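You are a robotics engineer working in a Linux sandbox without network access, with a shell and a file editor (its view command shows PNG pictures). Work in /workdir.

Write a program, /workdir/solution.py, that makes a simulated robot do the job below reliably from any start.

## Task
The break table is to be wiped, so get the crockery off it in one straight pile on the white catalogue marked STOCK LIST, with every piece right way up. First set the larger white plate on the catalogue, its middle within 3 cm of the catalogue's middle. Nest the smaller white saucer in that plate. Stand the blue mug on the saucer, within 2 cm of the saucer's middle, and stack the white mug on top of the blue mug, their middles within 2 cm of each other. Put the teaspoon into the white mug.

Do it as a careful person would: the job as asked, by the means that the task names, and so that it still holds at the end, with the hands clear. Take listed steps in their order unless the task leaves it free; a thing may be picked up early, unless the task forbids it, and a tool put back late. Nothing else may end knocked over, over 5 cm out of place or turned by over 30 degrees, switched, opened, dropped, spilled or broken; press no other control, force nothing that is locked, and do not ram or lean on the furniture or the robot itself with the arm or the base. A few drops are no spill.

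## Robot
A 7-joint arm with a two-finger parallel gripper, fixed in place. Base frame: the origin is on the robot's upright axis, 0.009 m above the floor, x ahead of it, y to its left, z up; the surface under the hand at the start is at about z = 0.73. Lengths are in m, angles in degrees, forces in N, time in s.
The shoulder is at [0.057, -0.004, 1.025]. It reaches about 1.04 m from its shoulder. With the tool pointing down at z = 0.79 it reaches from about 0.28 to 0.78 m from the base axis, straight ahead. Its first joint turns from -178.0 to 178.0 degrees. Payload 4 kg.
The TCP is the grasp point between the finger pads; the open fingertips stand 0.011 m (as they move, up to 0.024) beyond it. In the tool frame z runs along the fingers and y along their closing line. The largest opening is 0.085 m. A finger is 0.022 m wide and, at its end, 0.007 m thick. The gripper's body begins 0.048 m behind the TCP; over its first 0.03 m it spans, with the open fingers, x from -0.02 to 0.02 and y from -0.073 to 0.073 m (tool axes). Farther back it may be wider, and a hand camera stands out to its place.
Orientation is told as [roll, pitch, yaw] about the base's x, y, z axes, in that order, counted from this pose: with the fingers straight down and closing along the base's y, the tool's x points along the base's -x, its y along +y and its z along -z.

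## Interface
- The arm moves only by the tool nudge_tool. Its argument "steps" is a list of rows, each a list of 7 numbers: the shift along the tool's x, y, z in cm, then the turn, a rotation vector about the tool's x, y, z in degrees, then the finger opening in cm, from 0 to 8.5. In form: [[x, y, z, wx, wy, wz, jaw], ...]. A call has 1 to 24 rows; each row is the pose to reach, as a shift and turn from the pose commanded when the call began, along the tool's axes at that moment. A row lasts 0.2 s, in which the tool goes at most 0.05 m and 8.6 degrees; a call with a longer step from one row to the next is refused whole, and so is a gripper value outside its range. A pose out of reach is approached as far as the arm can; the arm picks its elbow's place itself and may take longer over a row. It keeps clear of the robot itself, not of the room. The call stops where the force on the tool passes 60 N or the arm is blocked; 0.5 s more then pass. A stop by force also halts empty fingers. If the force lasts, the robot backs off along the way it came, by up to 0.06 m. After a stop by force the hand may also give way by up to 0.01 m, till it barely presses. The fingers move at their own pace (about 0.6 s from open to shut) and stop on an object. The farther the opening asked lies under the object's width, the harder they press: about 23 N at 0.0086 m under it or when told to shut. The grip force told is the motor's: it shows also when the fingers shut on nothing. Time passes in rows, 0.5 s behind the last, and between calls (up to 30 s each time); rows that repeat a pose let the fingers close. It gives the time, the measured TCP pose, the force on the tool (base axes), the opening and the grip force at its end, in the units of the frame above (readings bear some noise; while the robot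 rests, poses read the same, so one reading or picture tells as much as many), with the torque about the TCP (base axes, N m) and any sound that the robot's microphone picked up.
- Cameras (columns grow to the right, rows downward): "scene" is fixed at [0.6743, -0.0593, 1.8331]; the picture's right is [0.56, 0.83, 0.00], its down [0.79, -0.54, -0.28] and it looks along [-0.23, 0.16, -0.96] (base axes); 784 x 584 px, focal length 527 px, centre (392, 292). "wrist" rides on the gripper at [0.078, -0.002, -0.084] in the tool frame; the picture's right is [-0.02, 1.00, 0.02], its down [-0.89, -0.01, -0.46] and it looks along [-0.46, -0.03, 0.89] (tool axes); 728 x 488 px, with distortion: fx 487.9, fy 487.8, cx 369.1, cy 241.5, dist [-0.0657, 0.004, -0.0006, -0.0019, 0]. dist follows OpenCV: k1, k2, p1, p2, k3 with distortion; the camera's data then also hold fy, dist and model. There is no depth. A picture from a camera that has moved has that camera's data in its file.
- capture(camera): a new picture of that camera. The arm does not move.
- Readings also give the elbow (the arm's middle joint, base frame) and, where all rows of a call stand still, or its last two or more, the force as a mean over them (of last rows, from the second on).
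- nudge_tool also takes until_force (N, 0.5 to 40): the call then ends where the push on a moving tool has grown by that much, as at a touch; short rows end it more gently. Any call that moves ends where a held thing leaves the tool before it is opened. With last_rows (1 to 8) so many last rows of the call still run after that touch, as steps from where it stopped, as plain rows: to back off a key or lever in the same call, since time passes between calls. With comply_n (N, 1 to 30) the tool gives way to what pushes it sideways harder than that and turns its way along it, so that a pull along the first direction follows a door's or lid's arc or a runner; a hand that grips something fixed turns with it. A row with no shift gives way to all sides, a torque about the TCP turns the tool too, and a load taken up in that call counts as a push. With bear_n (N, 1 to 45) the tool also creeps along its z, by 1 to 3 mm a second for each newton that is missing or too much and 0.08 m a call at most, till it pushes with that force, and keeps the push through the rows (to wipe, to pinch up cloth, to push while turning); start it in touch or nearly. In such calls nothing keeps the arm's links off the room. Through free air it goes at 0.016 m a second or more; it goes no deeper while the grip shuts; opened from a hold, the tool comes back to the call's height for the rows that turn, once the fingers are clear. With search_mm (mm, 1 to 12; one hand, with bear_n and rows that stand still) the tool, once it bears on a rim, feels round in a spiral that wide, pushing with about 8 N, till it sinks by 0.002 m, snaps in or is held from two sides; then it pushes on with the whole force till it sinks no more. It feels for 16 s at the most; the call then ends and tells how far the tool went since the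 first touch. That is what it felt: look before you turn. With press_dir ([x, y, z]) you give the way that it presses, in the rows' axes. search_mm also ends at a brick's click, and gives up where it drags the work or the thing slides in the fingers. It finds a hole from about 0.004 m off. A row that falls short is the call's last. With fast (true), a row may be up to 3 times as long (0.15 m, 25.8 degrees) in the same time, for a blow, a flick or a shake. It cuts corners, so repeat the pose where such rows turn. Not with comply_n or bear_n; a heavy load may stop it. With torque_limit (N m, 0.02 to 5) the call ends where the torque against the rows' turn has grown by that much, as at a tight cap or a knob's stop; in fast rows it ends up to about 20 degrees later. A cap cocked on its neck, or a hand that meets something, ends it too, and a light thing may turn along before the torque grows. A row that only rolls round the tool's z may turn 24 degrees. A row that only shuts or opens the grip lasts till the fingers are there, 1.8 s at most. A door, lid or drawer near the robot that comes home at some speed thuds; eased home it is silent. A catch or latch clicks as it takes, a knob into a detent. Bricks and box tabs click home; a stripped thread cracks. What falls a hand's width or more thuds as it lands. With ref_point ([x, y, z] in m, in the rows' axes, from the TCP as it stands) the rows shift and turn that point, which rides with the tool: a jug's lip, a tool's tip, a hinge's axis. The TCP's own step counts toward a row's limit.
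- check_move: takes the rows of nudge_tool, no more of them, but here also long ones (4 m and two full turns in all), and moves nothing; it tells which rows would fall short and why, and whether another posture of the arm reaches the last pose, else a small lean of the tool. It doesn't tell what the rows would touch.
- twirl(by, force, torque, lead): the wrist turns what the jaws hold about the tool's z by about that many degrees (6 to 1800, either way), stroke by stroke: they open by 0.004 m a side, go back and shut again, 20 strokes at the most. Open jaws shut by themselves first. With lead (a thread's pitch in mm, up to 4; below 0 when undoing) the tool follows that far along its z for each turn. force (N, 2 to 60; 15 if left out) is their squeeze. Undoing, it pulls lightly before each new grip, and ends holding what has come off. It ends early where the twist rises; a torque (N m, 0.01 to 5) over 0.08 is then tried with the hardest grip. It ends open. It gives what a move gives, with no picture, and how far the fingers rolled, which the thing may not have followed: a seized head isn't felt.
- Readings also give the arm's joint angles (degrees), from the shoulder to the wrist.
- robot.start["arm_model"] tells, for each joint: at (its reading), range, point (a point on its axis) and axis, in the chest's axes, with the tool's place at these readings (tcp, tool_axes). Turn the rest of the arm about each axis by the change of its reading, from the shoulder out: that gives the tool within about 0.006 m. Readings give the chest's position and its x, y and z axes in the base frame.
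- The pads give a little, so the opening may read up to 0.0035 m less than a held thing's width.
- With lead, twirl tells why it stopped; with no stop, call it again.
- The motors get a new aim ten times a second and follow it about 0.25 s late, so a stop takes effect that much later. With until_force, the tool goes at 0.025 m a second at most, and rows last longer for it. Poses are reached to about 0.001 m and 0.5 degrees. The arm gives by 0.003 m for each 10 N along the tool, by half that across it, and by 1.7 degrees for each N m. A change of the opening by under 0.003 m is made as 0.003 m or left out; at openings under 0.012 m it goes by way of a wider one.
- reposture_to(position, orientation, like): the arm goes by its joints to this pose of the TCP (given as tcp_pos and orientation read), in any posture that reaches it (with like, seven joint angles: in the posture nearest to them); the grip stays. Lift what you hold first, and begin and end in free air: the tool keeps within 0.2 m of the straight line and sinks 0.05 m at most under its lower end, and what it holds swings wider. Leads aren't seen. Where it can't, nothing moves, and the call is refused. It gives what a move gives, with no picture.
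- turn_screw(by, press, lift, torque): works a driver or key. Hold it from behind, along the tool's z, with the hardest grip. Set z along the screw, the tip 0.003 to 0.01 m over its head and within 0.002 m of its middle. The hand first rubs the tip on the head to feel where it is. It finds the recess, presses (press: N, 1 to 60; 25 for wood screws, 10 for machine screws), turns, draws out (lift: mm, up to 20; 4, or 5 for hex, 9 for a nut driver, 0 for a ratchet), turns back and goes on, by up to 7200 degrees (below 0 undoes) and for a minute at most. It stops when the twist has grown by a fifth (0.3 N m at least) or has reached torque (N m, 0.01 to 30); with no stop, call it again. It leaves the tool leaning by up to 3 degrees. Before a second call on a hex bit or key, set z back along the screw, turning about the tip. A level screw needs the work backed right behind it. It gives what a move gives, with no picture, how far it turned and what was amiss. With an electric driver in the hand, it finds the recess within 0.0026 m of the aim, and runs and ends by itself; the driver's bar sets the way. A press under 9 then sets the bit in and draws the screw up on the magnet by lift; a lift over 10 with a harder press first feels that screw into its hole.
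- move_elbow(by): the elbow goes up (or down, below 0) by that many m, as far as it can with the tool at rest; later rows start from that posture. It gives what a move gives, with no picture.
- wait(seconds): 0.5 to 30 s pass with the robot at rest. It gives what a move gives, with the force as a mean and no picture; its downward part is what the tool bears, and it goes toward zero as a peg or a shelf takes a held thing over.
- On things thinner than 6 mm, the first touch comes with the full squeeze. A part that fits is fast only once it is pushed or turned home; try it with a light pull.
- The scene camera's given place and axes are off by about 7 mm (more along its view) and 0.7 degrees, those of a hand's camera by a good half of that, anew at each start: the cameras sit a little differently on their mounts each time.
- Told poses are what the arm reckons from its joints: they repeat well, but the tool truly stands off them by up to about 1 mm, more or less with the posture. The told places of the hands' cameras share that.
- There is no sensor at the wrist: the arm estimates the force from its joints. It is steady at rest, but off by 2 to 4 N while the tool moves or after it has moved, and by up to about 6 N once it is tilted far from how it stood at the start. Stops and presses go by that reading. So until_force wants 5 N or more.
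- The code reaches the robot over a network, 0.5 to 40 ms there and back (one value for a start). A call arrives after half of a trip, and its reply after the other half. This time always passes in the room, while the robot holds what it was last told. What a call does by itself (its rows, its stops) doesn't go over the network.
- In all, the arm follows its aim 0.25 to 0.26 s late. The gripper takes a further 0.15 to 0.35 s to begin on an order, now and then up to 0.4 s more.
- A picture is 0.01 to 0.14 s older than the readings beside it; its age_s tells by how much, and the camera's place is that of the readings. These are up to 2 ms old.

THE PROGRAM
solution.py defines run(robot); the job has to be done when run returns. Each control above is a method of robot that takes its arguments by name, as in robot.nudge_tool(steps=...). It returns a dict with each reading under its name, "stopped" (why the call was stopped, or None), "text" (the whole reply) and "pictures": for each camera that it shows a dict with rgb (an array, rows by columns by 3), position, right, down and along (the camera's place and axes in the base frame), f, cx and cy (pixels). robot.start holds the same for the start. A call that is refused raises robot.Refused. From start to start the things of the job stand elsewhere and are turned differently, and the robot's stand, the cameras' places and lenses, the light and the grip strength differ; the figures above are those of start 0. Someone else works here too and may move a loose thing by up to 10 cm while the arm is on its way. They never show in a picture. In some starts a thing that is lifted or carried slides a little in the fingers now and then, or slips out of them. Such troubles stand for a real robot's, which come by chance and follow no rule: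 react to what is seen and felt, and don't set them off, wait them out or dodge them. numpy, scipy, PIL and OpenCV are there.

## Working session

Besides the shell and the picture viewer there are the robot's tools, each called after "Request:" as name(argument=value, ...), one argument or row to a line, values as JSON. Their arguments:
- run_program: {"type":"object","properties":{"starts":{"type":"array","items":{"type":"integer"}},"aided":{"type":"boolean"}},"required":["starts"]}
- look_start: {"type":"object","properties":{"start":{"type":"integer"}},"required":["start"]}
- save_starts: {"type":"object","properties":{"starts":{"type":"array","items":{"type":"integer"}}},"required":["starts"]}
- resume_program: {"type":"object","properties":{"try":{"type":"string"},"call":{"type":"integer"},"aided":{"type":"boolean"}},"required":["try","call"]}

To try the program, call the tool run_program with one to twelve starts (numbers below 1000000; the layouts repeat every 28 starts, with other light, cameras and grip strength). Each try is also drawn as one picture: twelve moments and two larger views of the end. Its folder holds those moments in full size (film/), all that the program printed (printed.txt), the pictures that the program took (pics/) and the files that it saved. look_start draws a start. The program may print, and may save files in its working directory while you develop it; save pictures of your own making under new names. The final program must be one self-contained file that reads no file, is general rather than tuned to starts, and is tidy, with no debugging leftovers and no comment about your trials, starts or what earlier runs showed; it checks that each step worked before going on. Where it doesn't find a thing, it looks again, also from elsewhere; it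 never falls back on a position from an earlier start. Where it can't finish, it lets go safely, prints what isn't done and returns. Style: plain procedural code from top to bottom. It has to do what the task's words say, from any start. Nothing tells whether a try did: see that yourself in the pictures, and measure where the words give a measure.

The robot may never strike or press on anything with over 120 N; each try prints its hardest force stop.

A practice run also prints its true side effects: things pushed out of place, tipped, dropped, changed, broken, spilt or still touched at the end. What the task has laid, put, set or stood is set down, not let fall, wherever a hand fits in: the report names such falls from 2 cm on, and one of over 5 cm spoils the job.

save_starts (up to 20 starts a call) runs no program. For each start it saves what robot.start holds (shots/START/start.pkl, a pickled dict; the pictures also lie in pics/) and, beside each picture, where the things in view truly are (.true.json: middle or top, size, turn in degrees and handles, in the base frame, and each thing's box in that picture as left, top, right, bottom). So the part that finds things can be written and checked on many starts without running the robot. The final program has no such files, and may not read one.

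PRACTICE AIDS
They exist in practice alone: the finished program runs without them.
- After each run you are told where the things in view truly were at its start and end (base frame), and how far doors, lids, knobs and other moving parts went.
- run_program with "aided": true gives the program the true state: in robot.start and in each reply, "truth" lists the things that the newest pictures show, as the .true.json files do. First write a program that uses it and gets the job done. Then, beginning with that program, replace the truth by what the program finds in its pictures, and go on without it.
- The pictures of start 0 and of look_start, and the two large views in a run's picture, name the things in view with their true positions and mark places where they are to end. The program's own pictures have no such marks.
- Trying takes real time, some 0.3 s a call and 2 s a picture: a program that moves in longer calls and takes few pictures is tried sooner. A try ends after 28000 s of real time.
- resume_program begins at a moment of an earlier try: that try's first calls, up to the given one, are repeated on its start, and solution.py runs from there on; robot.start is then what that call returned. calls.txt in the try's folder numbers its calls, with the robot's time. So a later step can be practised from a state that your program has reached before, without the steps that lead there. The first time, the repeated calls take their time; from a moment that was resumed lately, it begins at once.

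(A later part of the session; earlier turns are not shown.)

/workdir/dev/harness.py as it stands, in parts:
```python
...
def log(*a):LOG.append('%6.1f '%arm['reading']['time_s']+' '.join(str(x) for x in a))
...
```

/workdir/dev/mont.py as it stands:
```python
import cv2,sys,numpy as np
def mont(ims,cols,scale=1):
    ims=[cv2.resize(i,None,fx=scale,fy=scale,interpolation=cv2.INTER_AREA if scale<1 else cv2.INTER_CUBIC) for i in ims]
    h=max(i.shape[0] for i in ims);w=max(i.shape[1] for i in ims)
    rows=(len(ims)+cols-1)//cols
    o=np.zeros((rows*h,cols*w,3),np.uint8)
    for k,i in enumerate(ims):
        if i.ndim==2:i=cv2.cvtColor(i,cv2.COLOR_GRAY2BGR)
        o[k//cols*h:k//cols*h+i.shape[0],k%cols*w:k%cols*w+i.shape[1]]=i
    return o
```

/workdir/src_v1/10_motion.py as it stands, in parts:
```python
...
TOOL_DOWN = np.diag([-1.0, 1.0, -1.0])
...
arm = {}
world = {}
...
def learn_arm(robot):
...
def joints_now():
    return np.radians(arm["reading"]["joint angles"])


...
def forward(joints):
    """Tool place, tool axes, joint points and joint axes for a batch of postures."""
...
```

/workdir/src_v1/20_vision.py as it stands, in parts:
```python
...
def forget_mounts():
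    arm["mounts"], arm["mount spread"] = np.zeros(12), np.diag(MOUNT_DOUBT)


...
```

```bash
cd /workdir && cat src/25_shapes.py src/30_find.py
```

```text
# ---------------------------------------------------------------- dark shapes: the lettering and the spoon

# Shapes are drawn on a grid of millimetres; x runs along the text, or from the spoon's handle to its bowl.
GRID_X, GRID_Y = np.meshgrid(np.arange(-80.0, 81.0), np.arange(-22.0, 23.0))
LETTER_SPANS = [(-68, -55), (-53, -40), (-38, -23), (-20, -7), (-3, 10), (20, 31), (35, 37), (41, 53), (55, 68)]
SPOON_WIDTHS = [(-70, 2.5), (-67, 4.2), (-40, 4.1), (-15, 3.2), (0, 2.3), (21, 2.1), (25, 4.5), (30, 10), (37, 13.3),
                (46, 14.7), (56, 12.8), (64, 9.5), (70, 3)]
SPOON_HEIGHTS = [(-70, 2), (-45, 2), (15, 13), (28, 9), (70, 9)]
SPOON_LENGTH = 0.14


def shape_drawing(name):
    """How much of each grid cell the shape covers."""
    if name == "spoon":
        half_width = np.interp(GRID_X, *np.transpose(SPOON_WIDTHS), left=-1, right=-1)
        return np.clip(half_width - np.abs(GRID_Y) + 0.5, 0, 1).astype(np.float32)
    drawing = np.zeros(GRID_X.shape, np.float32)
    for letter, (left, right) in zip("STOCKLIST", LETTER_SPANS):
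        glyph = cv2.putText(np.zeros((160, 160), np.uint8), letter, (25, 125), cv2.FONT_HERSHEY_SIMPLEX, 4, 255, 16)
        x, y, width, height = cv2.boundingRect(glyph)
        glyph = cv2.resize(glyph[y:y + height, x:x + width], (right - left + 1, 17), interpolation=cv2.INTER_AREA)
        drawing[13:30, 80 + left:81 + right] = glyph[::-1] / 255
    return drawing


def darker_than_ground(light, zoom):
    """How much darker than their surroundings (0 to 1) narrow things are, in an image of zoom pixels per metre."""
    ground = cv2.morphologyEx(light, cv2.MORPH_CLOSE, np.ones((2 * int(0.018 * zoom) + 1,) * 2, np.uint8))
    return np.clip((ground - light - 0.1) / 0.5, 0, 1)


def shape_candidates(view, name, around, span, step=0.002):
    """Likely places of a shape that lies level with a place and within a span of it, the best first."""
    half = int((span + 0.09) / step)
    flat, seen = plane_view(view, shrunk(view, view["light"], around, step), around, np.eye(3), half, step)
    ink = darker_than_ground(flat * seen, 1 / step) * seen
    ink *= plane_view(view, view["grey"], around, np.eye(3), half, step)[0]
    window = tuple(2 * int(extent * 0.0005 / step) + 1 for extent in GRID_X.shape[::-1])
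    cells = np.dstack(np.meshgrid(*(np.arange(count) - count // 2 for count in window))) * step * 1000
    template = sample(cv2.GaussianBlur(shape_drawing(name), (0, 0), 700 * step), cells + [80, 22])
    template -= 0.8 * cv2.GaussianBlur(template, (0, 0), 0.008 / step)
    template = unit((template - template.mean()).ravel()).reshape(template.shape).astype(np.float32)
    found = []
    for degrees in np.arange(0.0, 360.0, 3.0):
        turned = cv2.warpAffine(ink, cv2.getRotationMatrix2D((half, half), degrees, 1.0), ink.shape)
        variance = cv2.blur(turned ** 2, window) - cv2.blur(turned, window) ** 2 + 0.003
        _, score, _, spot = cv2.minMaxLoc(cv2.filter2D(turned, -1, template) / np.sqrt(variance * template.size))
        axes = turn(UP, degrees)
        centre = around + axes[:, :2] @ (np.array(spot) - half) * step
        found.append(dict(name=name, centre=centre, axes=axes, size=1.0, score=score))
    distinct = []
    for shape in sorted(found, key=lambda entry: -entry["score"]):
        if shape["score"] > 0.4 and all(level_gap(shape["centre"], other["centre"]) > 0.04 for other in distinct):
            distinct.append(shape)
    return distinct[:6]


def correlation(a, b, weights):
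    """Weighted correlation along the last axis; less where a is flat or much of the weight is missing."""
    count = weights.sum(-1, keepdims=True)
    a, b = ((values - (values * weights).sum(-1, keepdims=True) / count) * weights for values in (a, b))
    scale = np.sqrt(((a * a).sum(-1) + 0.002 * count[..., 0]) * ((b * b).sum(-1) + 0.1))
    return (a * b).sum(-1) / scale * np.minimum(1, 1.5 * weights.mean(-1))


def shape_points(shape, lengthwise, crosswise=0.0):
    """Points on a shape, given in millimetres along and across it."""
    heights = np.interp(lengthwise, *np.transpose(SPOON_HEIGHTS)) * (shape["name"] == "spoon")
    points = np.stack(np.broadcast_arrays(lengthwise, crosswise, heights), -1) / 1000
    return shape["centre"] + shape["size"] * points @ shape["axes"].T


def fit_shape(view, start):
    """Fit a shape, in its own plane, to a view; "support" tells how well the picture's dark marks go with it."""
    zoom = pixels_per_metre(view, start["centre"])
    glint = 2 * int(0.003 * zoom) + 1 if start["name"] == "spoon" else 1
    light = cv2.morphologyEx(view["light"], cv2.MORPH_OPEN, cv2.getStructuringElement(cv2.MORPH_ELLIPSE, (glint,) * 2))
    marks = darker_than_ground(light, zoom) * view["grey"]
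    drawing = shape_drawing(start["name"])
    near = (cv2.dilate(drawing, np.ones((11, 11), np.uint8)) > 0) & ((GRID_X + 2 * GRID_Y) % 3 == 0)
    points, rear = shape_points(start, GRID_X[near], GRID_Y[near]) - start["centre"], GRID_X[near] < 16

    def changes(trials):
        spins = Rotation.from_rotvec(trials[:, 2:3] * start["axes"][:, 2]).as_matrix()
        return start["centre"] + trials[:, :2] @ start["axes"][:, :2].T, spins, 1 + trials[:, 3]

    def likeness(trials):
        centres, spins, growths = changes(trials)
        pixels = project(view, centres[:, None] + growths[:, None, None] * points @ spins.transpose(0, 2, 1))
        seen, shown = sample(dark, pixels), sample(view["free"], pixels) + 1e-6
        halves = [correlation(seen[:, part], wanted[part], shown[:, part]) for part in (rear, ~rear)]
        return 0.7 * np.minimum(*halves) + 0.3 * np.maximum(*halves) - 0.5 * trials[:, 3] ** 2

    best = np.zeros(4)
    for blur in (2.5, 0.8):
        dark = cv2.GaussianBlur(marks, (0, 0), blur * zoom / 1000)
        wanted = cv2.GaussianBlur(drawing, (0, 0), blur)[near]
        best = polish(likeness, best, np.array([0.001, 0.001, 0.012, 0.016]) * blur, 6, 96)
    centre, spin, growth = (value[0] for value in changes(best[None]))
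    return dict(start, centre=centre, axes=spin @ start["axes"], size=start["size"] * growth,
                support=likeness(best[None]))


def find_shapes(view, name, around, span, heights):
    """The shapes of that kind that one view shows at about these heights, the clearest first."""
    fits = [fit_shape(view, shape) for z in heights
            for shape in shape_candidates(view, name, np.r_[around[:2], z], span)]
    return sorted([shape for shape in fits if shape["support"][0] > 0.62], key=lambda shape: -shape["support"][0])


def cross_sights(views, points):
    """Where the lines of sight from some views through these points meet, and by how much they miss."""
    eyes = np.array([camera_pose(view)[0] for view in views])
    across = np.array([np.eye(3) - np.outer(ray, ray) for ray in unit(points - eyes)])
    meeting = np.linalg.solve(across.sum(0), (across @ eyes[..., None]).sum(0))[:, 0]
    return meeting, np.linalg.norm(across @ (meeting - eyes)[..., None], axis=1).max()


def join_sightings(views, shapes):
    """The shape in space that was seen in each of some views, or None if the sightings disagree."""
    marks = np.array([-50.0, 46.0])
    (rear, rear_miss), (front, front_miss) = (
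        cross_sights(views, np.array([shape_points(shape, mark) for shape in shapes])) for mark in marks)
    model = shape_points(dict(shapes[0], centre=np.zeros(3), axes=np.eye(3), size=1.0), marks)
    size = np.linalg.norm(front - rear) / np.linalg.norm(model[1] - model[0])
    pitch = np.degrees(np.arcsin(unit(model[1] - model[0])[2]) - np.arcsin(unit(front - rear)[2]))
    axes = turn(UP, azimuth(front - rear)) @ turn([0, 1, 0], pitch if abs(pitch) > 8 else 0)
    if max(rear_miss, front_miss) > 0.0035 or abs(size - 1) > 0.14:
        return None
    return dict(shapes[0], centre=(rear + front) / 2 - size * axes @ model.mean(0), axes=axes, size=size)


def handle_in_mug(views, mug):
    """How clearly (0 to 1) all the views show a spoon's handle that rises from a mug's floor and leans on its rim."""
    rests = mug["centre"] + 0.85 * mug["radius"] * heading(np.arange(0.0, 360.0, 2.0)) @ mug["axes"].T
    ticks = np.arange(-0.03, 0.031, 0.006)
    feet = foot_of(mug) + np.array([(x, y, 0) for x in ticks for y in ticks]) @ mug["axes"].T
    along = unit(rests[:, None] - feet)[:, :, None]
    spines = (rests[:, None, None] + along * np.linspace(-0.02, 0.035, 16)[:, None]).reshape(-1, 16, 3)
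    scores = []
    for view in views:
        across = unit(np.cross(along.reshape(-1, 1, 3), spines - view["position"]))
        lights = np.array([sample(view["light"], project(view, spines + aside * across))
                           for aside in (-0.0062, 0.0062, -0.003, -0.001, 0.001, 0.003)])
        scores.append(np.clip((lights[:2].min(0) - lights[2:].min(0) - 0.05) / 0.2, 0, 1).mean(1))
    return float(np.min(scores, 0).max())


# ---------------------------------------------------------------- what stands where

PILE = ["catalogue", "plate", "saucer", "blue mug", "white mug", "spoon"]
CATALOGUE_HALF = np.array([0.15, 0.11])


def blocks_of(thing):
    centre, axes = thing["centre"], thing["axes"]
    if thing["name"] == "catalogue":
        return [block(centre, 0.006, centre[2], azimuth(axes[:, 0]), CATALOGUE_HALF * thing["size"])]
    if thing["name"] == "spoon":
        return [block(centre, 0.012, centre[2] + 0.012, azimuth(axes[:, 0]), (0.06, 0))]
    foot, radius = foot_of(thing), thing["radius"] + 0.002
    top = max(centre[2], foot[2]) + radius * np.sin(np.radians(tilt_of(thing)))
    if not is_mug(thing["name"]) and tilt_of(thing) > 5:
        spots = rim_points(dict(thing, radius=0.7 * radius), np.arange(0.0, 360.0, 45.0))
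        return [block(spot, 0.35 * radius, spot[2] + 0.3 * (top - centre[2])) for spot in [centre, *spots]]
    body = block((centre + foot) / 2, radius, top, azimuth(centre - foot), (level_gap(centre, foot) / 2, 0))
    handle = (centre + foot) / 2 + 0.06 * axes[:, 0]
    return [body, block(handle, 0.018, handle[2] + 0.03)] if is_mug(thing["name"]) else [body]


def obstacles(*without):
    """The table and all that is known to stand on it, but for the named things."""
    blocks = [block((0, 0), 9.0, world["table"])]
    if "clutter" not in without:
        tops = {(x, y): z for x, y, z in world["clutter"]}
        blocks += [block(place, 0.016, top + 0.008) for place, top in tops.items()]
    return blocks + [part for name, thing in world["things"].items() if name not in without
                     for part in blocks_of(thing)]


def table_height(views):
    """The height at which the grain of the table lines up between views."""
    x, y = np.meshgrid(np.arange(0.3, 1.1, 0.004), np.arange(-0.7, 0.7, 0.004))
    grains = [np.clip(cv2.GaussianBlur(view["light"], (0, 0), 2) - cv2.GaussianBlur(view["light"], (0, 0), 7),
                      -0.01, 0.01) * cv2.erode(view["free"], None, iterations=10) for view in views]

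    def agreement(z):
        seen = np.array([sample(grain, project(view, np.dstack([x, y, np.full(x.shape, z)])))
                         for view, grain in zip(views, grains)])
        return (seen.sum(0) ** 2 - (seen ** 2).sum(0)).sum()

    rough = max(world["table"] + np.arange(-0.14, 0.08, 0.006), key=agreement)
    return max(rough + np.arange(-0.005, 0.006, 0.001), key=agreement)


def coloured_points(views):
    """Points over the table that look strongly coloured from every side that shows them."""
    points = np.stack(np.meshgrid(np.arange(0.2, 1.15, 0.02), np.arange(-0.9, 0.9, 0.02),
                                  world["table"] + np.arange(0.04, 0.32, 0.015)), -1)
    seen, coloured = np.zeros((2, *points.shape[:3]))
    for view in views:
        pixels = project(view, points)
        shown = sample(view["free"], pixels) > 0.99
        seen += shown
        coloured += shown & (sample(view["grey"], pixels) < 0.5)
    return points[(coloured >= 3) & (coloured >= 0.8 * seen)]


def trim_clutter(view):
    """Forget those points of the clutter at which a view shows nothing coloured."""
    points = world["clutter"]
    if len(points):
        sights = points[:, None] + (view["position"] - points)[:, None] * np.linspace(0.05, 0.9, 30)[:, None]
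        hidden = gaps(sights, obstacles("clutter")).min(1) < 0.003
        world["clutter"] = points[hidden | (sample(view["free"] * view["grey"], project(view, points)) < 0.99)]


# ---------------------------------------------------------------- looking

def look(point, distance, lean, side=0.0, roll=0.0, unlike=None):
    """A wrist view of a point, from about that far and with the hand about so; if asked, unlike an earlier view."""
    offset = np.array([0.078, 0.0, -0.083]) + distance * unit([-0.34, 0.0, 0.94])
    routes, penalties = [], []
    for more_lean in (0, 8, -8, 16, -16, 24):
        for more_side in range(-80, 81, 20):
            axes = hand_axes(bearing(point) + side + more_side, lean + more_lean, roll)
            sight = axes @ unit([-0.34, 0.0, 0.94])
            if unlike is None or sight @ unit(point - unlike["position"]) < np.cos(np.radians(25)):
                routes.append([(point - axes @ offset, axes)])
                penalties.append((more_lean / 15) ** 2 + (more_side / 50) ** 2)
    best, posture = best_route(routes, penalties, obstacles() + [block((0, 0), 9.0, world["table"] + 0.1)], WIDE_OPEN)
    arm["jaw"] = WIDE_OPEN
    travel(routes[best][0], posture, obstacles())
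    view = take_view("wrist")
    trim_clutter(view)
    return view


def sweep():
    """Wrist views of all the table within reach, and a scene view from each end of the sweep."""
    routes = [[(np.r_[(arm["shoulder"] + 0.45 * heading(towards))[:2], world["table"] + 0.4],
                hand_axes(towards - 0.4 * roll, 40, roll)) for towards in np.linspace(-58, 58, 6) * way]
              for way in (-1, 1) for roll in (-90, 90)]
    best, posture = best_route(routes, [0] * len(routes), obstacles(), WIDE_OPEN)
    arm["jaw"] = WIDE_OPEN
    travel(routes[best][0], posture, obstacles())
    views = [take_view("scene"), take_view("wrist")]
    for pose in routes[best][1:]:
        glide([pose])
        views.append(take_view("wrist"))
    return views + [take_view("scene")]


def attitudes_of(name):
    """The ways in which a piece may have come to lie, other than level."""
    tilts = (20, 38, 56, 74, 90) if is_mug(name) else (12, 24, 36)
    return [turn(heading(float(towards)), tilt) for tilt in tilts for towards in range(0, 360, 15 if tilt > 30 else 30)]


def sightings(view, name, around, span, heights, tilted=False):
    """What may be the named thing in one view, near a place and between two heights; the clearest first."""
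    if name not in CROCKERY:
        count = 1 + int((heights[1] - heights[0]) / (0.045 * (view["position"][2] - around[2])))
        return find_shapes(view, name, around, span, np.linspace(*heights, 2 * count + 1)[1::2])
    radius = CROCKERY[name]["radius"] * world["sizes"].get(name, 1.0)
    found = find_rims(view, name, radius, around, span, heights, attitudes_of(name) if tilted else [np.eye(3)], 6.0)
    return [piece for piece in found if not is_another_piece(view, piece)]


def is_another_piece(view, piece):
    """Whether a rim in a view is just that of another dish, whose place is known."""
    degrees = np.arange(0.0, 360.0, 30.0)
    outline = project(view, rim_points(piece, degrees))
    for name in {"plate", "saucer"} & set(world["sizes"]) - {piece["name"]}:
        other = project(view, rim_points(world["things"][name], degrees))
        apart = np.abs(np.r_[outline.min(0) - other.min(0), outline.max(0) - other.max(0)]).max()
        if apart < 0.06 * np.ptp(other, axis=0).max():
            return True
    return False


def spot(views, name, tilted=False):
    """Rough places of the named thing from far views, the likeliest first."""
    low, high = {"spoon": (0, 0), "catalogue": (0.02, 0.11)}.get(name, (0.01, 0.2))
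    found = []
    for view in views:
        close = view["camera"] == "wrist"
        around = arm["shoulder"] + 0.6 * heading(bearing(view["position"] + 0.5 * view["along"]) if close else 0.0)
        around[2] = world["table"] + (low + high) / 2
        found += sightings(view, name, around, 0.28 if close else 0.65, world["table"] + np.array([low, high]), tilted)
        if name == "catalogue" and any(thing["support"][0] > 0.72 for thing in found):
            break
    found = [thing for thing in found if level_gap(thing["centre"], arm["shoulder"]) < 1.0]
    votes = [thing["support"][0] + sum(other["support"][0] ** 4 for other in found
                                       if np.linalg.norm(other["centre"] - thing["centre"]) < 0.04) / 4
             for thing in found]
    distinct = []
    for k in np.argsort(votes)[::-1]:
        if all(level_gap(found[k]["centre"], other["centre"]) > 0.06 for other in distinct):
            distinct.append(found[k])
    return distinct[:3]


def measure(view, seen):
    """Fix a thing that a close view shows in space, by looking from elsewhere; None if the views disagree."""
    name, centre = seen["name"], seen["centre"]
    distance = 0.22 if is_mug(name) else 0.27
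    if name not in CROCKERY:
        second = look(centre, distance, 52, unlike=view)
        joined = [join_sightings([view, second], [seen, shape])
                  for shape in sightings(second, name, centre, 0.05, centre[2] + np.array([-0.02, 0.02]))]
        return next(filter(None, joined), None)
    if not world["sizes"]:
        views = [view] + [look(centre, distance, 45, roll=roll) for roll in (85, -85)]
    elif tilt_of(seen) > 15:
        side = wrap(azimuth(-seen["axes"][:, 2]) - bearing(centre))
        views = [view, look(centre, distance, min(30 + tilt_of(seen), 68), np.clip(side, -110, 110), unlike=view)]
    else:
        views = [view, look(centre, distance, 54, unlike=view)]
    eye, known = camera_pose(view)[0], name in world["sizes"]
    fits = [fit_rim(views, dict(seen, centre=eye + (centre - eye) * k, radius=seen["radius"] * k, oval=np.zeros(2)),
                    tilt=5.0, size=0.003 if known else 0.05, reach=14.0) for k in ([1] if known else [0.96, 1, 1.04])]
    piece = max(fits, key=lambda fit: fit["support"].sum() - 0.02 * fit["surprise"])
    if piece["support"].min() < 0.55 or piece["surprise"] > 5 or abs(size_of(piece) - 1) > 0.11:
        return None
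    if piece["support"].min() > 0.75:
        arm["mounts"], arm["mount spread"] = piece["mounts"], piece["mount spread"]
        world["sizes"][name] = size_of(piece)
    if is_mug(name):
        piece["axes"] = find_handle(views, piece)
    return dict(piece, views=views)


def inspect(name, place, stances):
    """Look closely for the named thing near a place, from each stance (lean, side) till it shows."""
    heights = np.clip(place[2] + np.array([-0.04, 0.04]), world["table"], None)
    if name in CROCKERY:
        heights = np.array([max(world["table"] + 0.01, place[2] - 0.12), place[2] + 0.08])
    for lean, side in stances:
        for _ in range(2):
            view = look(place, 0.25 if is_mug(name) else 0.33, lean, side)
            found = sightings(view, name, place, 0.15, heights)
            if name in CROCKERY and not (found and found[0]["support"][0] > 0.8):
                found += sightings(view, name, place, 0.15, heights, tilted=True)
            if not found:
                break
            seen = max(found, key=lambda thing: thing["support"][0])
            thing = measure(view, seen)
            if thing:
                return thing
    return None


def locate(name):
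    """Find the named thing: where it was last seen, or else anywhere on the table."""
    things = world["things"]
    thing = name in things and inspect(name, things[name]["centre"], [(25, 0), (58, 0)])
    if not thing:
        views = sweep()
        for tilted in (False, True)[:1 + (name in CROCKERY)]:
            for seen in [] if thing else spot(views, name, tilted):
                thing = thing or inspect(name, seen["centre"], [(25, 0), (62, 0)])
    if not thing:
        raise Trouble(f"the {name} is not to be seen")
    things[name] = thing
    return thing


def survey():
    """Get a first idea of the table and of all that stands on it."""
    views, things = sweep(), world["things"]
    world["table"] = table_height([view for view in views if view["camera"] == "wrist"])
    for name in ("plate", "saucer", "catalogue", "spoon"):
        things.update((name, thing) for thing in spot(views[:-1], name)[:1])
    locate("saucer")
    world["table"] = table_height([view for view in views if view["camera"] == "wrist"] + things["saucer"]["views"])
    points = coloured_points(views[:-1])
    raised = [things[name] for name in ("saucer", "plate")
              if name in things and foot_of(things[name])[2] > world["table"] + 0.06]
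    under = [np.linalg.norm(points[:, :2] - dish["centre"][:2], axis=1) < 0.1 for dish in raised]
    for name, k in zip(("blue mug", "white mug"), np.argsort([-near.sum() for near in under], kind="stable")):
        centre = np.r_[raised[k]["centre"][:2], world["table"] + CROCKERY[name]["height"]]
        things[name] = new_piece(name, centre, np.eye(3), CROCKERY[name]["radius"])
    world["clutter"] = points[sum(under, np.zeros(len(points))) == 0]
    for view in things["saucer"]["views"]:
        trim_clutter(view)
```

```bash
cd /workdir && cat src/40_job.py; cat dev/harness.py dev/mk.sh; ls src
```

```text
# ---------------------------------------------------------------- gripping the crockery

DISH_JAW, MUG_JAW, SPOON_JAW = 0.026, 0.03, 0.024
# Per dish: the slope of its brim, and how far it is tipped away from the hand to keep the lower finger off the pile.
BRIM_SLOPE = {"plate": 24.0, "saucer": 20.0}
LAYING_TIP = {"plate": 8.0, "saucer": 11.0}


def brim_grip(dish, degrees, roll, slope, raised=0.0):
    """The pose that pinches a dish's brim at an angle round it, the fingers sloping down into it."""
    axes = dish["axes"] @ hand_axes(degrees + 180, 90 - slope, roll)
    edge = rim_points(dish, np.array([degrees]))[0]
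    return edge + (raised - 0.001) * dish["axes"][:, 2] + 0.001 * axes[:, 2], axes


def dish_grips(dish, blocks):
    """Ways to take a dish: the pose before the grip, the grip, the pose in which the dish then hangs, a penalty."""
    natural = BRIM_SLOPE[dish["name"]]
    for degrees in np.arange(0.0, 360.0, 15.0):
        low = gaps(rim_points(dish, np.array([degrees]))[0] - 0.03 * UP, blocks) < 0
        for steeper in (0, 6, 12, 20):
            for roll in (-90, 90):
                place, axes = brim_grip(dish, degrees, roll, natural + steeper, 0.008 * low)
                yield ((place - 0.05 * axes[:, 2], axes), (place, axes), brim_grip(dish, degrees, roll, natural),
                       steeper / 5 + 1.5 * low)


def mug_grips(mug, blocks):
    """Ways to take a mug by its wall, clear of its handle; told as for a dish."""
    for degrees in np.arange(45.0, 316.0, 15.0):
        edge = mug["centre"] + 0.037 * size_of(mug) * mug["axes"] @ heading(degrees)
        for lean, roll in ((25, 0), (12, 0), (40, 0), (25, 180), (40, 180), (52, 0), (52, 180)):
            for way in (-90, 90):
                axes = mug["axes"] @ hand_axes(degrees + way, lean, roll)
                place = edge + mug["axes"] @ ((TCP_TO_TIP * np.cos(np.radians(lean)) - 0.034 * np.cos(np.radians(lean))) * UP
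                                              - 0.003 * heading(degrees + way))
                outer_tip = place + TCP_TO_TIP * axes[:, 2] + 0.02 * mug["axes"] @ heading(degrees)
                if gaps(outer_tip, blocks) > 0.012:
                    yield ((place + 0.06 * mug["axes"][:, 2], axes), (place, axes), (place, axes),
                           abs(lean - 25) / 15 + roll / 90)


def clear_height(start, end, radius, blocks):
    """How high the lowest point of something that wide has to be to pass from one place to another."""
    path = start + (end - start) * np.linspace(0, 1, 30)[:, None]
    path[:, 2] = world["table"] - 0.1
    tops = [part[3] for part in blocks if gaps(path, [part]).min() < radius + 0.03]
    return max(*tops, world["table"] + 0.085) + 0.028


def plan_carry(piece, target):
    """The grip, the route and its first posture for standing a piece upright with its foot on a target."""
    name, blocks = piece["name"], obstacles(piece["name"])
    upright = turn(np.cross(piece["axes"][:, 2], UP), tilt_of(piece))
    lowest = min(foot_of(piece)[2], piece["centre"][2] - piece["radius"] * np.sin(np.radians(tilt_of(piece))))
    clear = clear_height(piece["centre"], target, max(piece["radius"], 0.08), blocks)
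    routes, penalties, holds = [], [], []
    for before, grip, hold, penalty in (mug_grips if is_mug(name) else dish_grips)(piece, blocks):
        if hand_gap(*grip, blocks, 0.02) < 0 or np.linalg.norm(grip[0] - WRIST_TO_TCP * grip[1][:, 2]
                                                               - arm["shoulder"]) > 0.73:
            continue
        sag = 2 * piece["radius"] * np.radians(np.linalg.norm(turn_between(grip[1], hold[1])))
        lifted = grip[0] + max(0.035, clear - lowest + sag) * UP, grip[1]
        towards = azimuth(upright @ hold[1][:, 2])
        for side in (0, -25, 25, -50, 50):
            swing = wrap(bearing(target) + side - towards)
            spin = turn(UP, swing) @ upright
            placed = target + height_of(piece) * UP + spin @ (hold[0] - piece["centre"]), spin @ hold[1]
            over = placed[0] + max(0.03, clear - target[2]) * UP, placed[1]
            routes.append([(before[0] + 0.05 * UP, before[1]), before, grip, lifted, over,
                           (placed[0] + 0.028 * UP, placed[1])])
            penalties.append(penalty + (side / 80) ** 2 + (wrap(towards - bearing(piece["centre"])) / 80) ** 2)
            holds.append(hold)
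    best, posture = best_route(routes, penalties, blocks, 0.02)
    return routes[best], holds[best], posture


def carried(thing, hold):
    """Where a thing is now, if it has gone along with the hand since the hand had that pose."""
    place, axes = tool_pose()
    spin = axes @ hold[1].T
    return dict(thing, centre=place + spin @ (thing["centre"] - hold[0]), axes=spin @ thing["axes"])


def is_holding():
    return arm["jaw"] == 0 and arm["reading"]["opening"] > 0.0012


def carry(thing, hold, route, stride, swing=5.0, **options):
    """Glide with a thing in the hand; if it gets lost on the way, note where to look for it."""
    stopped = glide(route, stride, swing, **options)
    if not is_holding():
        centre = carried(thing, hold)["centre"]
        world["things"][thing["name"]] = dict(thing, centre=np.r_[centre[:2], min(centre[2], thing["centre"][2])])
        raise Trouble(f"the {thing['name']} slipped out of the fingers")
    if stopped or not has_reached(route[-1]):
        raise Trouble(f"the {thing['name']} did not get where it should ({stopped})")


def take_piece(piece, route, posture):
    """Go to a piece, see that it is still there, and shut the fingers on it."""
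    name, (hover, before, grip) = piece["name"], route[:3]
    arm["jaw"] = MUG_JAW if is_mug(name) else DISH_JAW
    travel(hover, posture, obstacles())
    glide([before], 0.02)
    seen = fit_rim([take_view("wrist")], piece, shift=0.002, tilt=1.0)
    if seen["support"][0] < 0.5 or np.linalg.norm(seen["centre"] - piece["centre"]) > 0.005:
        raise Trouble(f"the {name} is no longer where it was")
    world["way out"] = [before, hover]
    if glide([grip], 0.01, until_force=7.0):
        place, axes = tool_pose()
        short = grip[0] - place
        if np.linalg.norm(short) > (0.006 if is_mug(name) else 0.016):
            raise Trouble(f"the fingers met something on their way to the {name}")
        glide([(place + 0.002 * UP, axes), (place + 0.002 * UP + short * [1, 1, 0], axes)], 0.005)
    world["taken at"] = tool_pose()
    set_jaw(0)
    if not is_holding() or arm["reading"]["opening"] > 0.014:
        raise Trouble(f"the fingers did not get the {name}")


def aim_piece(piece, hold, target, tip, gap):
    """Bring a held piece's foot to a gap over a target, tipped away from the hand; returns how it is held."""
    expected = carried(piece, hold)
    views = [take_view(camera) for camera in CAMERAS[:1 if is_mug(piece["name"]) else 2]]
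    piece, hold = fit_held(views, expected) or expected, tool_pose()
    place, axes = hold
    wanted = turn(np.cross(UP, axes[:, 2]), tip) @ UP
    spin = Rotation.align_vectors([wanted], [piece["axes"][:, 2]])[0].as_matrix()
    pose = target + gap * UP + spin @ (place - foot_of(piece)), spin @ axes
    carry(piece, hold, [(np.r_[pose[0][:2], max(place[2], pose[0][2])], pose[1]), pose], 0.01, 3.0)
    return piece, hold


def set_down(piece, hold, target):
    """Lower a held piece till it rests on the target, and take the hand away."""
    name = piece["name"]
    if is_mug(name):
        for gap in (0.014, 0.009):
            piece, hold = aim_piece(piece, hold, target, 0.0, gap)
    else:
        piece, hold = aim_piece(piece, hold, target, LAYING_TIP[name], 0.022)
    load = arm["reading"]["contact_force"][2]
    touched = creep(-0.022 * UP, 0.001) if is_mug(name) else creep(-0.034 * UP, 0.0015)
    if not touched and arm["reading"]["contact_force"][2] < load + 1.5:
        raise Trouble(f"nothing bore the {name}")
    world["things"][name] = carried(piece, hold)
    place, axes = tool_pose()
    if is_mug(name):
        set_jaw(0.026)
        glide([(place + 0.07 * UP, axes)], 0.01)
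    else:
        upper = axes[:, 1] * np.sign(axes[2, 1])
        lower_tip = place + TCP_TO_TIP * axes[:, 2] - 0.011 * upper
        sink = max(0.0, lower_tip[2] - target[2] - 0.002) if name == "plate" else 0.0
        send([(place + (0.004 * upper - sink * UP) * share, axes) for share in (0, 0.25, 0.5, 0.75, 1, 1)], [0.016] * 6)
        place = tool_pose()[0]
        out = -0.025 * axes[:, 2]
        glide([(place + out * [1, 1, 0.2 if name == "plate" else 1], axes), (place + 2 * out, axes),
               (place + 2.5 * out + 0.05 * UP, axes)], 0.01)
    world["way out"] = []


def move_piece(piece, target):
    route, hold, posture = plan_carry(piece, target)
    take_piece(piece, route, posture)
    world["way out"] = []
    carry(piece, hold, route[3:4], 0.015)
    carry(piece, hold, route[4:5], 0.025)
    set_down(piece, hold, target)


# ---------------------------------------------------------------- the spoon

def plan_spoon(spoon, mug):
    """The route, and its first posture, that takes the spoon by its handle and lowers it bowl first into a mug."""
    routes, penalties = [], []
    tip = shape_points(spoon, 70.0)
    for mark in (-22.0, -32.0, -10.0):
        for lean in (0, 12, -12, 24, 36, 48):
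            axes = spoon["axes"] @ hand_axes(180, -lean)
            under = spoon["centre"] + spoon["axes"][:, 0] * mark * spoon["size"] / 1000
            place = under - TCP_TO_TIP * axes[:, 2] + 0.011 * abs(np.sin(np.radians(lean))) * UP
            to_tip = axes.T @ (tip - place)
            for side in range(-90, 91, 30):
                towards = bearing(mug["centre"]) + side
                dipping = hand_axes(towards, 67 - lean)
                mouth = mug["centre"] - dipping @ to_tip
                high = np.r_[place[:2], mug["centre"][2] + 0.09]
                routes.append([(place + 0.12 * UP, axes), (place + 0.03 * UP, axes), (place, axes), (high, axes),
                               (mouth + 0.04 * UP, dipping), (mouth + 0.01 * UP, dipping),
                               (mouth - 0.086 * size_of(mug) * UP - 0.013 * heading(towards), dipping)])
                penalties.append(abs(mark + 22) / 10 + abs(lean) / 12 + (side / 70) ** 2)
    best, posture = best_route(routes, penalties, obstacles("spoon", "white mug"), SPOON_JAW)
    return routes[best], posture


def put_spoon(spoon, mug):
    (hover, before, grip, high, over, mouth, inside), posture = plan_spoon(spoon, mug)
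    arm["jaw"] = WIDE_OPEN
    travel(hover, posture, obstacles())
    seen = fit_shape(take_view("wrist"), spoon)
    if seen["support"][0] < 0.5 or np.linalg.norm(seen["centre"] - spoon["centre"]) > 0.006:
        raise Trouble("the spoon is no longer where it was")
    set_jaw(SPOON_JAW)
    world["way out"] = [hover]
    if glide([before], 0.01, until_force=7.0) or not creep(-0.045 * UP, 0.0015):
        raise Trouble("the fingers did not get down to the spoon")
    place, axes = tool_pose()
    if place[2] > grip[0][2] + 0.012:
        raise Trouble("the fingers met something over the spoon")
    send([(place + 0.0015 * UP, axes)])
    hold = world["taken at"] = tool_pose()
    set_jaw(0)
    if not is_holding() or arm["reading"]["opening"] > 0.014:
        raise Trouble("the fingers did not get the spoon")
    world["way out"] = []
    carry(spoon, hold, [high], 0.025)
    carry(spoon, hold, [over, mouth], 0.025, 6.0)
    if glide([inside], 0.003, until_force=5.0) and tool_pose()[0][2] > inside[0][2] + 0.04:
        glide([over], 0.01)
        raise Trouble("the spoon did not go into the mug")
    set_jaw(SPOON_JAW)
    place, axes = tool_pose()
    glide([(place - 0.06 * axes[:, 2] + 0.02 * UP, axes), (place - 0.08 * axes[:, 2] + 0.07 * UP, axes)], 0.012)
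    world["things"]["spoon"] = dict(spoon, centre=mug["centre"] + 0.04 * UP)


# ---------------------------------------------------------------- the job

def seat_of(thing):
    """Where the foot of the next piece belongs."""
    if thing["name"] == "catalogue":
        return thing["centre"]
    return thing["centre"] - CROCKERY[thing["name"]]["seat"] * size_of(thing) * thing["axes"][:, 2]


def is_seated(piece, support):
    """Whether a piece stands upright in the middle of its support."""
    allowed = {"plate": 0.022, "saucer": 0.015, "blue mug": 0.014, "white mug": 0.012}[piece["name"]]
    return (level_gap(piece["centre"], support["centre"]) < allowed and tilt_of(piece) < 6
            and abs(foot_of(piece)[2] - seat_of(support)[2]) < 0.01)


def let_go():
    """Put back whatever the hand still holds, and take the hand out of the way."""
    if is_holding() and np.linalg.norm(tool_pose()[0] - world["taken at"][0]) > 0.005:
        place, axes = world["taken at"]
        glide([(np.r_[place[:2], max(tool_pose()[0][2], place[2] + 0.02)], axes), (place + 0.02 * UP, axes)], 0.02, 5.0)
        creep(-0.03 * UP, 0.0015)
        world["way out"] = [(place - 0.05 * axes[:, 2], axes)]
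    if arm["jaw"] == 0:
        set_jaw(0.022)
    if world["way out"]:
        glide(world["way out"], 0.012)
    world["way out"] = []


def run(robot):
    learn_arm(robot)
    forget_mounts()
    world.update({"table": tool_pose()[0][2] - 0.36, "things": {}, "sizes": {}, "clutter": np.zeros((0, 3)), "way out": []})
    things = world["things"]
    survey()
    step, tried = 0, set()
    for _ in range(24):
        name = PILE[step]
        try:
            if name == "spoon" and name in tried:
                mug = locate("white mug")
                if min(metal_share(view, mug) for view in mug["views"]) > 0.04:
                    step += 1
                    break
            thing = locate(name)
            if step == 0 or (name in CROCKERY and is_seated(thing, things[PILE[step - 1]])):
                step += 1
                continue
            tried.add(name)
            if name == "spoon":
                put_spoon(thing, things["white mug"])
            else:
                move_piece(thing, seat_of(things[PILE[step - 1]]))
        except (Trouble, robot.Refused) as trouble:
            print(f"{name}: {trouble}")
            let_go()
    glide([aloft(tool_pose())])
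    print("Done." if step == len(PILE) else "Not done: " + ", ".join(PILE[max(step, 1):]))


# ======== development harness
import pickle, time, traceback
np.set_printoptions(precision=2, suppress=True, linewidth=200)
PICS=[];LAST={};LOG=[]
def log(*a):LOG.append('%6.1f '%arm['reading']['time_s']+' '.join(str(x) for x in a))
_print=print
def print(*a):log('  !',*a)
def track(r):
    if 'truth' not in r:return
    p,A=tool_pose()
    for t in r['truth']:
        c=np.array(t['centre']);n=t['name']
        if n=='marker pen':continue
        if n=='mug':
            d=lambda k:min(np.linalg.norm(LAST[k][0]-c),np.linalg.norm(LAST[k][1]-A.T@(c-p))+.005)
            ks=sorted([k for k in LAST if k.startswith('mug')],key=d)
            n=ks[0] if ks and (len(ks)==2 or d(ks[0])<.15) else f'mug{len(ks)}'
        h=A.T@(c-p)
        if n in LAST and np.linalg.norm(LAST[n][0]-c)>.0035 and np.linalg.norm(LAST[n][1]-h)>.0035:
            log('  ~',world.get('stage'),n,'world',((c-LAST[n][0])*1e3).round(),'hand',((h-LAST[n][1])*1e3).round(),'yaw',LAST[n][2]['yaw'],t['yaw'],'tilt',LAST[n][2]['tilt'],t['tilt'])
        LAST[n]=(c,h,t)
def true_of(th):
    L=[v[2] for k,v in LAST.items() if th['name'].split()[-1] in k]
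    if not L:return ''
    t=min(L,key=lambda t:np.linalg.norm(np.array(t['centre'])+UP*t['size'][2]/2-th['centre']));c=np.array(t['centre'])
    if th['name'] in CROCKERY:
        m=th['centre']-th['axes'][:,2]*t['size'][2]/2
        if is_mug(th['name']):m=m+(heading(t['yaw']) if t['tilt']<20 else th['axes'][:,0])*t['size'][0]*.1545
    else:m=th['centre'];c[2]=t['foot_top_z'][int(th['name']=='catalogue')]
    return f"err {((m-c)*1e3).round(1)} tilt {tilt_of(th):.1f}/{t['tilt']} yaw {wrap(azimuth(th['axes'][:,0])-t['yaw']):.0f}"
def desc(th):return 'None' if not th else f"{th['name']} {th['centre'].round(3).tolist()} {true_of(th)} sup {th.get('support')} su {th.get('surprise',0):.1f} size {size_of(th) if 'radius' in th else th['size']:.3f}"
def wrapf(name,after=None):
    f=globals()[name]
    def g(*a,**k):
        old=world.get('stage')
        if name in STAGES:world['stage']=name
        t=time.process_time()
        try:r=f(*a,**k)
        finally:world['stage']=old
        if after:after(r,*a,**k)
        if time.process_time()-t>6 and name not in STAGES:log('slow',name,round(time.process_time()-t))
        return r
    globals()[name]=g
STAGES=['locate','take_piece','carry','set_down','put_spoon','let_go','survey']
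def a_send(r,poses,*a,**k):
    R=arm['reading'];track(R)
    if world.get('stage') not in('locate','survey') or r:log('    send',world.get('stage'),R['tcp_pos'],'F',R['contact_force'],'o',R['opening'],R['gripper_force'],(r or '')[:70],R.get('sound',''))
def a_view(v,cam):
    PICS.append(dict(tag=world.get('stage'),t=arm['reading']['time_s'],cam={k:v[k] for k in v if k in('position','right','down','along','f','fy','cx','cy','dist')},jpg=cv2.imencode('.jpg',v['rgb'],[1,96])[1],pose=tool_pose(),truth=[x[2] for x in LAST.values()],opening=arm['reading']['opening'],q=joints_now(),mounts=(arm['mounts'],arm['mount spread']),table=world['table'],sizes=dict(world['sizes'])));v['n']=len(PICS)-1
for n in STAGES:wrapf(n)
wrapf('send',a_send);wrapf('reposture',lambda r,*a:(track(arm['reading']),log('    reposture',np.degrees(joints_now()).round(),arm['reading']['stopped'])))
wrapf('take_view',a_view)
wrapf('measure',lambda r,v,s,*a:log('measure',v['n'],desc(r) if r else 'FAILED '+desc(s)))
wrapf('inspect',lambda r,n,p,*a,**k:r or log('inspect FAILED',n,p,len(PICS)-1))
wrapf('spot',lambda r,v,n,*a:log('spot',n,[desc(x) for x in r[:1]],len(r)))
wrapf('fit_held',lambda r,v,e:log('held',v[0]['n'],desc(r) if r else 'FAILED','| expected',true_of(e)))
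wrapf('metal_share',lambda r,v,m:log('metal',v['n'],round(r,3)))
wrapf('table_height',lambda r,v:log('table',round(r,4),[x[2]['foot_top_z'][0] for k,x in LAST.items() if 'spoon' in k]))
wrapf('best_route',lambda r,R,P,*a:len(R[0])>1 and log('route',len(R),round(P[r[0]],2),np.degrees(r[1]).round()))
wrapf('plan_carry');wrapf('sightings')
wrapf('survey',lambda r:log('clutter',len(world['clutter']),*[np.round(f(world['clutter'],0),2) for f in(np.min,np.max) if len(world['clutter'])]))
def verdict(robot):
    if not LAST:return
    tl=[x[2]['tilt'] for k,x in LAST.items() if 'mug' in k]
    robot.wait(seconds=20);track(robot.capture(camera='scene'));track(robot.capture(camera='wrist'))
    g=lambda n:[x[2] for k,x in LAST.items() if n in k]
    M=sorted(g('mug'),key=lambda t:t['centre'][2]);L=g('stock')+g('plate')+g('saucer')+M+g('spoon')
    C=[np.array(t['centre'])-(heading(t['yaw'])*t['size'][0]*.1545 if t['name']=='mug' else 0) for t in L]
    d=np.array([level_gap(a,b) for a,b in zip(C,C[1:])])*1e3;z=np.diff([c[2] for c in C])*1e3;T=[t['tilt'] for t in L]
    ok=(d<[30,20,20,20,40]).all() and (abs(z-[16,6,44,92,24])<[6,4,6,9,15]).all() and max(T[:5])<9
    log('  ! VERDICT','ok' if ok else 'BAD',d.round().astype(int),z.round().astype(int),T,tl)
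_run=run
def run(robot):
    learn_arm(robot);track(robot.start)
    try:(experiment if 'experiment' in globals() else _run)(robot)
    except Exception:log('  ! CRASH',traceback.format_exc())
    finally:
        try:verdict(robot)
        except Exception as e:log('  ! no verdict',repr(e))
        pickle.dump(PICS,open('p.pkl','wb'));open('log.txt','w').write('\n'.join(LOG)+'\n')
        _print('\n'.join(l[:110] for l in LOG if '  !' in l)[-330:])
cd /workdir; cat src/*.py "$@" > solution.py; python3 -m py_compile solution.py && wc -l solution.py
10_motion.py
20_vision.py
25_shapes.py
30_find.py
40_job.py
```

```bash
cd /workdir && cat dev/x1.py dev/off.py dev/lg.sh; ls runs | tail -20; cat runs/012_start3/log.txt | tail -30 | cut -c1-220
```

```text
def experiment(robot):
    learn_arm(robot);forget_mounts();world.update({"table":.7395,"things":{},"sizes":{},"clutter":np.zeros((0,3))})
    def go(q):
        q=np.radians(q);p,A,_,_=forward(q[None])
        try:reposture((p[0],A[0]),q);r='ok'
        except robot.Refused as e:r=str(e)[:22]
        log('X',np.degrees(q).round(),r,np.degrees(joints_now()).round())
    N=[49,8,-3,78,1,78,0]
    for q in([68,2,-8,106,44,45,17],N,[78,-5,-8,110,44,45,17],N,[85,-10,0,115,44,45,17],N,[95,5,0,100,44,45,17],N,[60,-10,0,120,30,25,-90],N,[60,-10,0,120,30,25,90],[0,8,0,78,0,78,0],[-50,-10,0,110,0,45,0],[-70,-15,0,110,0,45,0],[-90,-15,0,110,0,45,0]):go(q)
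    log('X',robot.start['arm_model']['range'])
    LAST.clear()
import sys,pickle,glob,time,json;sys.path.insert(0,'dev')
from mont import mont
for f in sorted(glob.glob('src/*.py')):exec(compile(open(f).read(),f,'exec'))
np.set_printoptions(precision=2,suppress=True,linewidth=200)
class Fake:
    def capture(s,camera):return {'pictures':{camera:s.pic}}
def begin(s):
    r=Fake();r.start=pickle.load(open(f'shots/{s}/start.pkl','rb')) if isinstance(s,int) else s;learn_arm(r);forget_mounts();return r
def V(p):
    r=arm['robot'];r.pic=dict(p['cam'],rgb=cv2.imdecode(p['jpg'],1)) if 'jpg' in p else p['cam'];P,A=p['pose']
    arm['reading']={'tcp_pos':P,'orientation':Rotation.from_matrix(A@TOOL_DOWN).as_euler('xyz',degrees=True),'opening':p['opening'],'joint angles':np.degrees(p['q'])}
    if 'mounts' in p:arm['mounts'],arm['mount spread']=p['mounts'];world.update(table=p['table'],sizes=p['sizes'])
    v=take_view('wrist' if 'dist' in p['cam'] else 'scene');v['truth']=p.get('truth');return v
def true_rim(T,name,near=None):
    L=[t for t in T if name.split()[-1] in t['name']]
    if near is not None:L.sort(key=lambda t:np.linalg.norm(np.array(t['centre'])+UP*t['size'][2]/2-near))
    t=L[0];c=np.array(t['centre'])+UP*t['size'][2]/2
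    if 'mug' in name:c=c-heading(t['yaw'])*t['size'][0]*.1545
    return c,t
def draw(v,p,col=(0,0,255)):
    im=v['rgb'][:,:,::-1].copy()
    for x,y in project(v,rim_points(p,np.arange(0,360.,6))):cv2.circle(im,(int(round(x)),int(round(y))),1,col,-1)
    return im
# lg.sh rundir from to
awk -v a=${2:-0} -v b=${3:-99999} '$1>=a && $1<=b' /workdir/runs/$1/log.txt | grep -v 'slow' | sed -E 's/([^0-9])0\./\1./g; s/stopped in row/row/; s/: the force on the tool ch.*//; s/, /,/g' | tr -s ' ' | cut -c1-165
009_start25
009_start6
010_start0
010_start6
011_start0
011_start4
011_start6
012_start1
012_start10
012_start11
012_start12
012_start14
012_start2
012_start25
012_start3
012_start5
012_start7
012_start8
012_start9
013_start3
  File "solution.py", line 1028, in inspect
    thing = measure(view, seen)
  File "solution.py", line 1395, in g
    try:r=f(*a,**k)
          ~^^^^^^^^
  File "solution.py", line 994, in measure
    views = [view] + [look(centre, distance, 45, roll=roll) for roll in (85, -85)]
                      ~~~~^^^^^^^^^^^^^^^^^^^^^^^^^^^^^^^^^
  File "solution.py", line 913, in look
    travel(routes[best][0], posture, obstacles())
    ~~~~~~^^^^^^^^^^^^^^^^^^^^^^^^^^^^^^^^^^^^^^^
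  File "solution.py", line 323, in travel
    reposture(high, posture)
    ~~~~~~~~~^^^^^^^^^^^^^^^
  File "solution.py", line 1395, in g
    try:r=f(*a,**k)
          ~^^^^^^^^
  File "solution.py", line 274, in reposture
    arm["reading"] = arm["robot"].reposture_to(position=pose[0].tolist(), orientation=angles.tolist(),
                     ~~~~~~~~~~~~~~~~~~~~~~~~~^^^^^^^^^^^^^^^^^^^^^^^^^^^^^^^^^^^^^^^^^^^^^^^^^^^^^^^^
                                               like=np.degrees(posture).tolist())
                                               ^^^^^^^^^^^^^^^^^^^^^^^^^^^^^^^^^^
           ~~~~~~~~~~~~^^
Refused: it found no way there; nothing moved

  69.2   ! VERDICT BAD [411 688   1 689 237] [ 49  -2 -54   0 -40] [0, 0, 0, 0, 0, 0] [0, 0]
```

```bash
cd /workdir && sed -i "s/^wrapf('metal_share'.*/wrapf('handle_in_mug',lambda r,v,m:log('handle',[x['n'] for x in v],round(r,3)))/" dev/harness.py && sed -i "s/log('X'/log('  ! X'/" dev/x1.py && sh dev/mk.sh dev/harness.py dev/x1.py; tail -5 runs/012_start3/calls.txt | cut -c1-300
```

```text
1456 solution.py
23 66.2 s nudge_tool
24 69.2 s reposture_to
25 89.7 s wait
26 89.7 s capture
27 89.8 s capture
```

Request:
resume_program(
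  try="012_start3",
  call=24,
  aided=true,
)

```text
start 3: the program ran to its end; ended at 119 s after 15 calls; force stops 0; side effects: none; picture: runs/014_start3/film.png
truly, at the start (base frame, m): side plate middle [0.675, -0.174, 0.83], turned -85.0 degrees; stock catalogue middle [0.673, 0.237, 0.781], turned -77.0 degrees; saucer middle [0.432, 0.47, 0.828], turned -85.0 degrees; mug middle [0.433, 0.452, 0.774], turned -85.0 degrees; mug middle [0.677, -0.192, 0.774], turned -85.0 degrees; teaspoon middle [0.455, -0.087, 0.734], turned -76.0 degrees
truly, at the end (base frame, m): side plate middle [0.675, -0.174, 0.83], turned -85.0 degrees; stock catalogue middle [0.673, 0.237, 0.781], turned -77.0 degrees; saucer middle [0.432, 0.47, 0.828], turned -85.0 degrees; mug middle [0.433, 0.452, 0.774], turned -85.0 degrees; teaspoon middle [0.455, -0.087, 0.734], turned -76.0 degrees
.  8.  3. 78. -1. 78.  0.]
 113.2   ! X [-70. -15.   0. 110.   0.  45.   0.] it found no way there; [ 3.  8.  3. 78. -1. 78.  0.]
 118.9   ! X [-90. -15.   0. 110.   0.  45.   0.] ok [-87. -15.   2. 110.   2.  46.  -2.]
 118.9   ! X [[-175.0, 175.0], [-126.0, 126.0], [-175.0, 175.0], [2.0, 145.0], [-175.0, 175.0], [-117.0, 117.0
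```

```bash
cd /workdir && grep ' X ' runs/014_start3/log.txt | cut -c1-200
```

```text
  72.3   ! X [ 68.   2.  -8. 106.  44.  45.  17.] ok [ 63.   2. -14. 106.  44.  46.  16.]
  75.2   ! X [49.  8. -3. 78.  1. 78.  0.] ok [48.  8. -4. 78.  1. 78. -0.]
  78.1   ! X [ 78.  -5.  -8. 110.  44.  45.  17.] ok [ 74.  -5. -11. 110.  43.  45.  18.]
  80.9   ! X [49.  8. -3. 78.  1. 78.  0.] ok [49.  8. -3. 78.  1. 78.  0.]
  83.7   ! X [ 85. -10.   0. 115.  44.  45.  17.] ok [ 82. -10.  -2. 115.  43.  45.  18.]
  86.6   ! X [49.  8. -3. 78.  1. 78.  0.] ok [50.  8. -1. 78.  0. 78.  0.]
  89.5   ! X [ 95.   5.   0. 100.  44.  45.  17.] ok [ 92.   5.  -4. 100.  45.  45.  16.]
  92.3   ! X [49.  8. -3. 78.  1. 78.  0.] ok [51.  8.  0. 78.  0. 78.  1.]
  97.5   ! X [ 60. -10.   0. 120.  30.  25. -90.] ok [ 55. -10.  -4. 120.  27.  24. -87.]
 102.7   ! X [49.  8. -3. 78.  1. 78.  0.] ok [48.  8. -5. 78.  1. 78. -0.]
 107.9   ! X [ 60. -10.   0. 120.  30.  25.  90.] ok [ 59. -10.  -0. 120.  29.  25.  91.]
 113.2   ! X [ 0.  8.  0. 78.  0. 78.  0.] ok [ 3.  8.  3. 78. -1. 78.  0.]
 113.2   ! X [-50. -10.   0. 110.   0.  45.   0.] it found no way there; [ 3.  8.  3. 78. -1. 78.  0.]
 113.2   ! X [-70. -15.   0. 110.   0.  45.   0.] it found no way there; [ 3.  8.  3. 78. -1. 78.  0.]
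 118.9   ! X [-90. -15.   0. 110.   0.  45.   0.] ok [-87. -15.   2. 110.   2.  46.  -2.]
 118.9   ! X [[-175.0, 175.0], [-126.0, 126.0], [-175.0, 175.0], [2.0, 145.0], [-175.0, 175.0], [-117.0, 117.0], [-175.0, 175.0]]
```

```bash
cd /workdir && cat > dev/x1.py <<'E'
def experiment(robot):
    learn_arm(robot);forget_mounts();world.update({"table":.7395,"things":{},"sizes":{},"clutter":np.zeros((0,3))})
    def go(q,d=(0,0,0),like=True):
        q=np.radians(q);p,A,_,_=forward(q[None]);p=p[0]+d
        try:
            arm['reading']=robot.reposture_to(position=p.tolist(),orientation=Rotation.from_matrix(A[0] @ TOOL_DOWN).as_euler("xyz", degrees=True).tolist(),**({'like':np.degrees(q).tolist()} if like else {}));r='ok'
        except robot.Refused as e:r=str(e)[:22]
        log('X',np.degrees(q).round(),d,like,p.round(2),r,np.degrees(joints_now()).round())
        return r=='ok'
    N=[0,8,0,78,0,78,0]
    go(N)
    for q in([-50,-10,0,110,0,45,0],[-70,-15,0,110,0,45,0],[-30,-10,0,110,0,45,0],[50,-10,0,110,0,45,0]):
        for d in((0,0,0),(0,0,0),(0,0,.02),(0,0,.05),(0,0,-.03),(.03,0,0),(-.03,0,0)):
            if go(q,d):go(N)
        if go(q,like=False):go(N)
    LAST.clear()
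E
sh dev/mk.sh dev/harness.py dev/x1.py
```

```text
1460 solution.py
```

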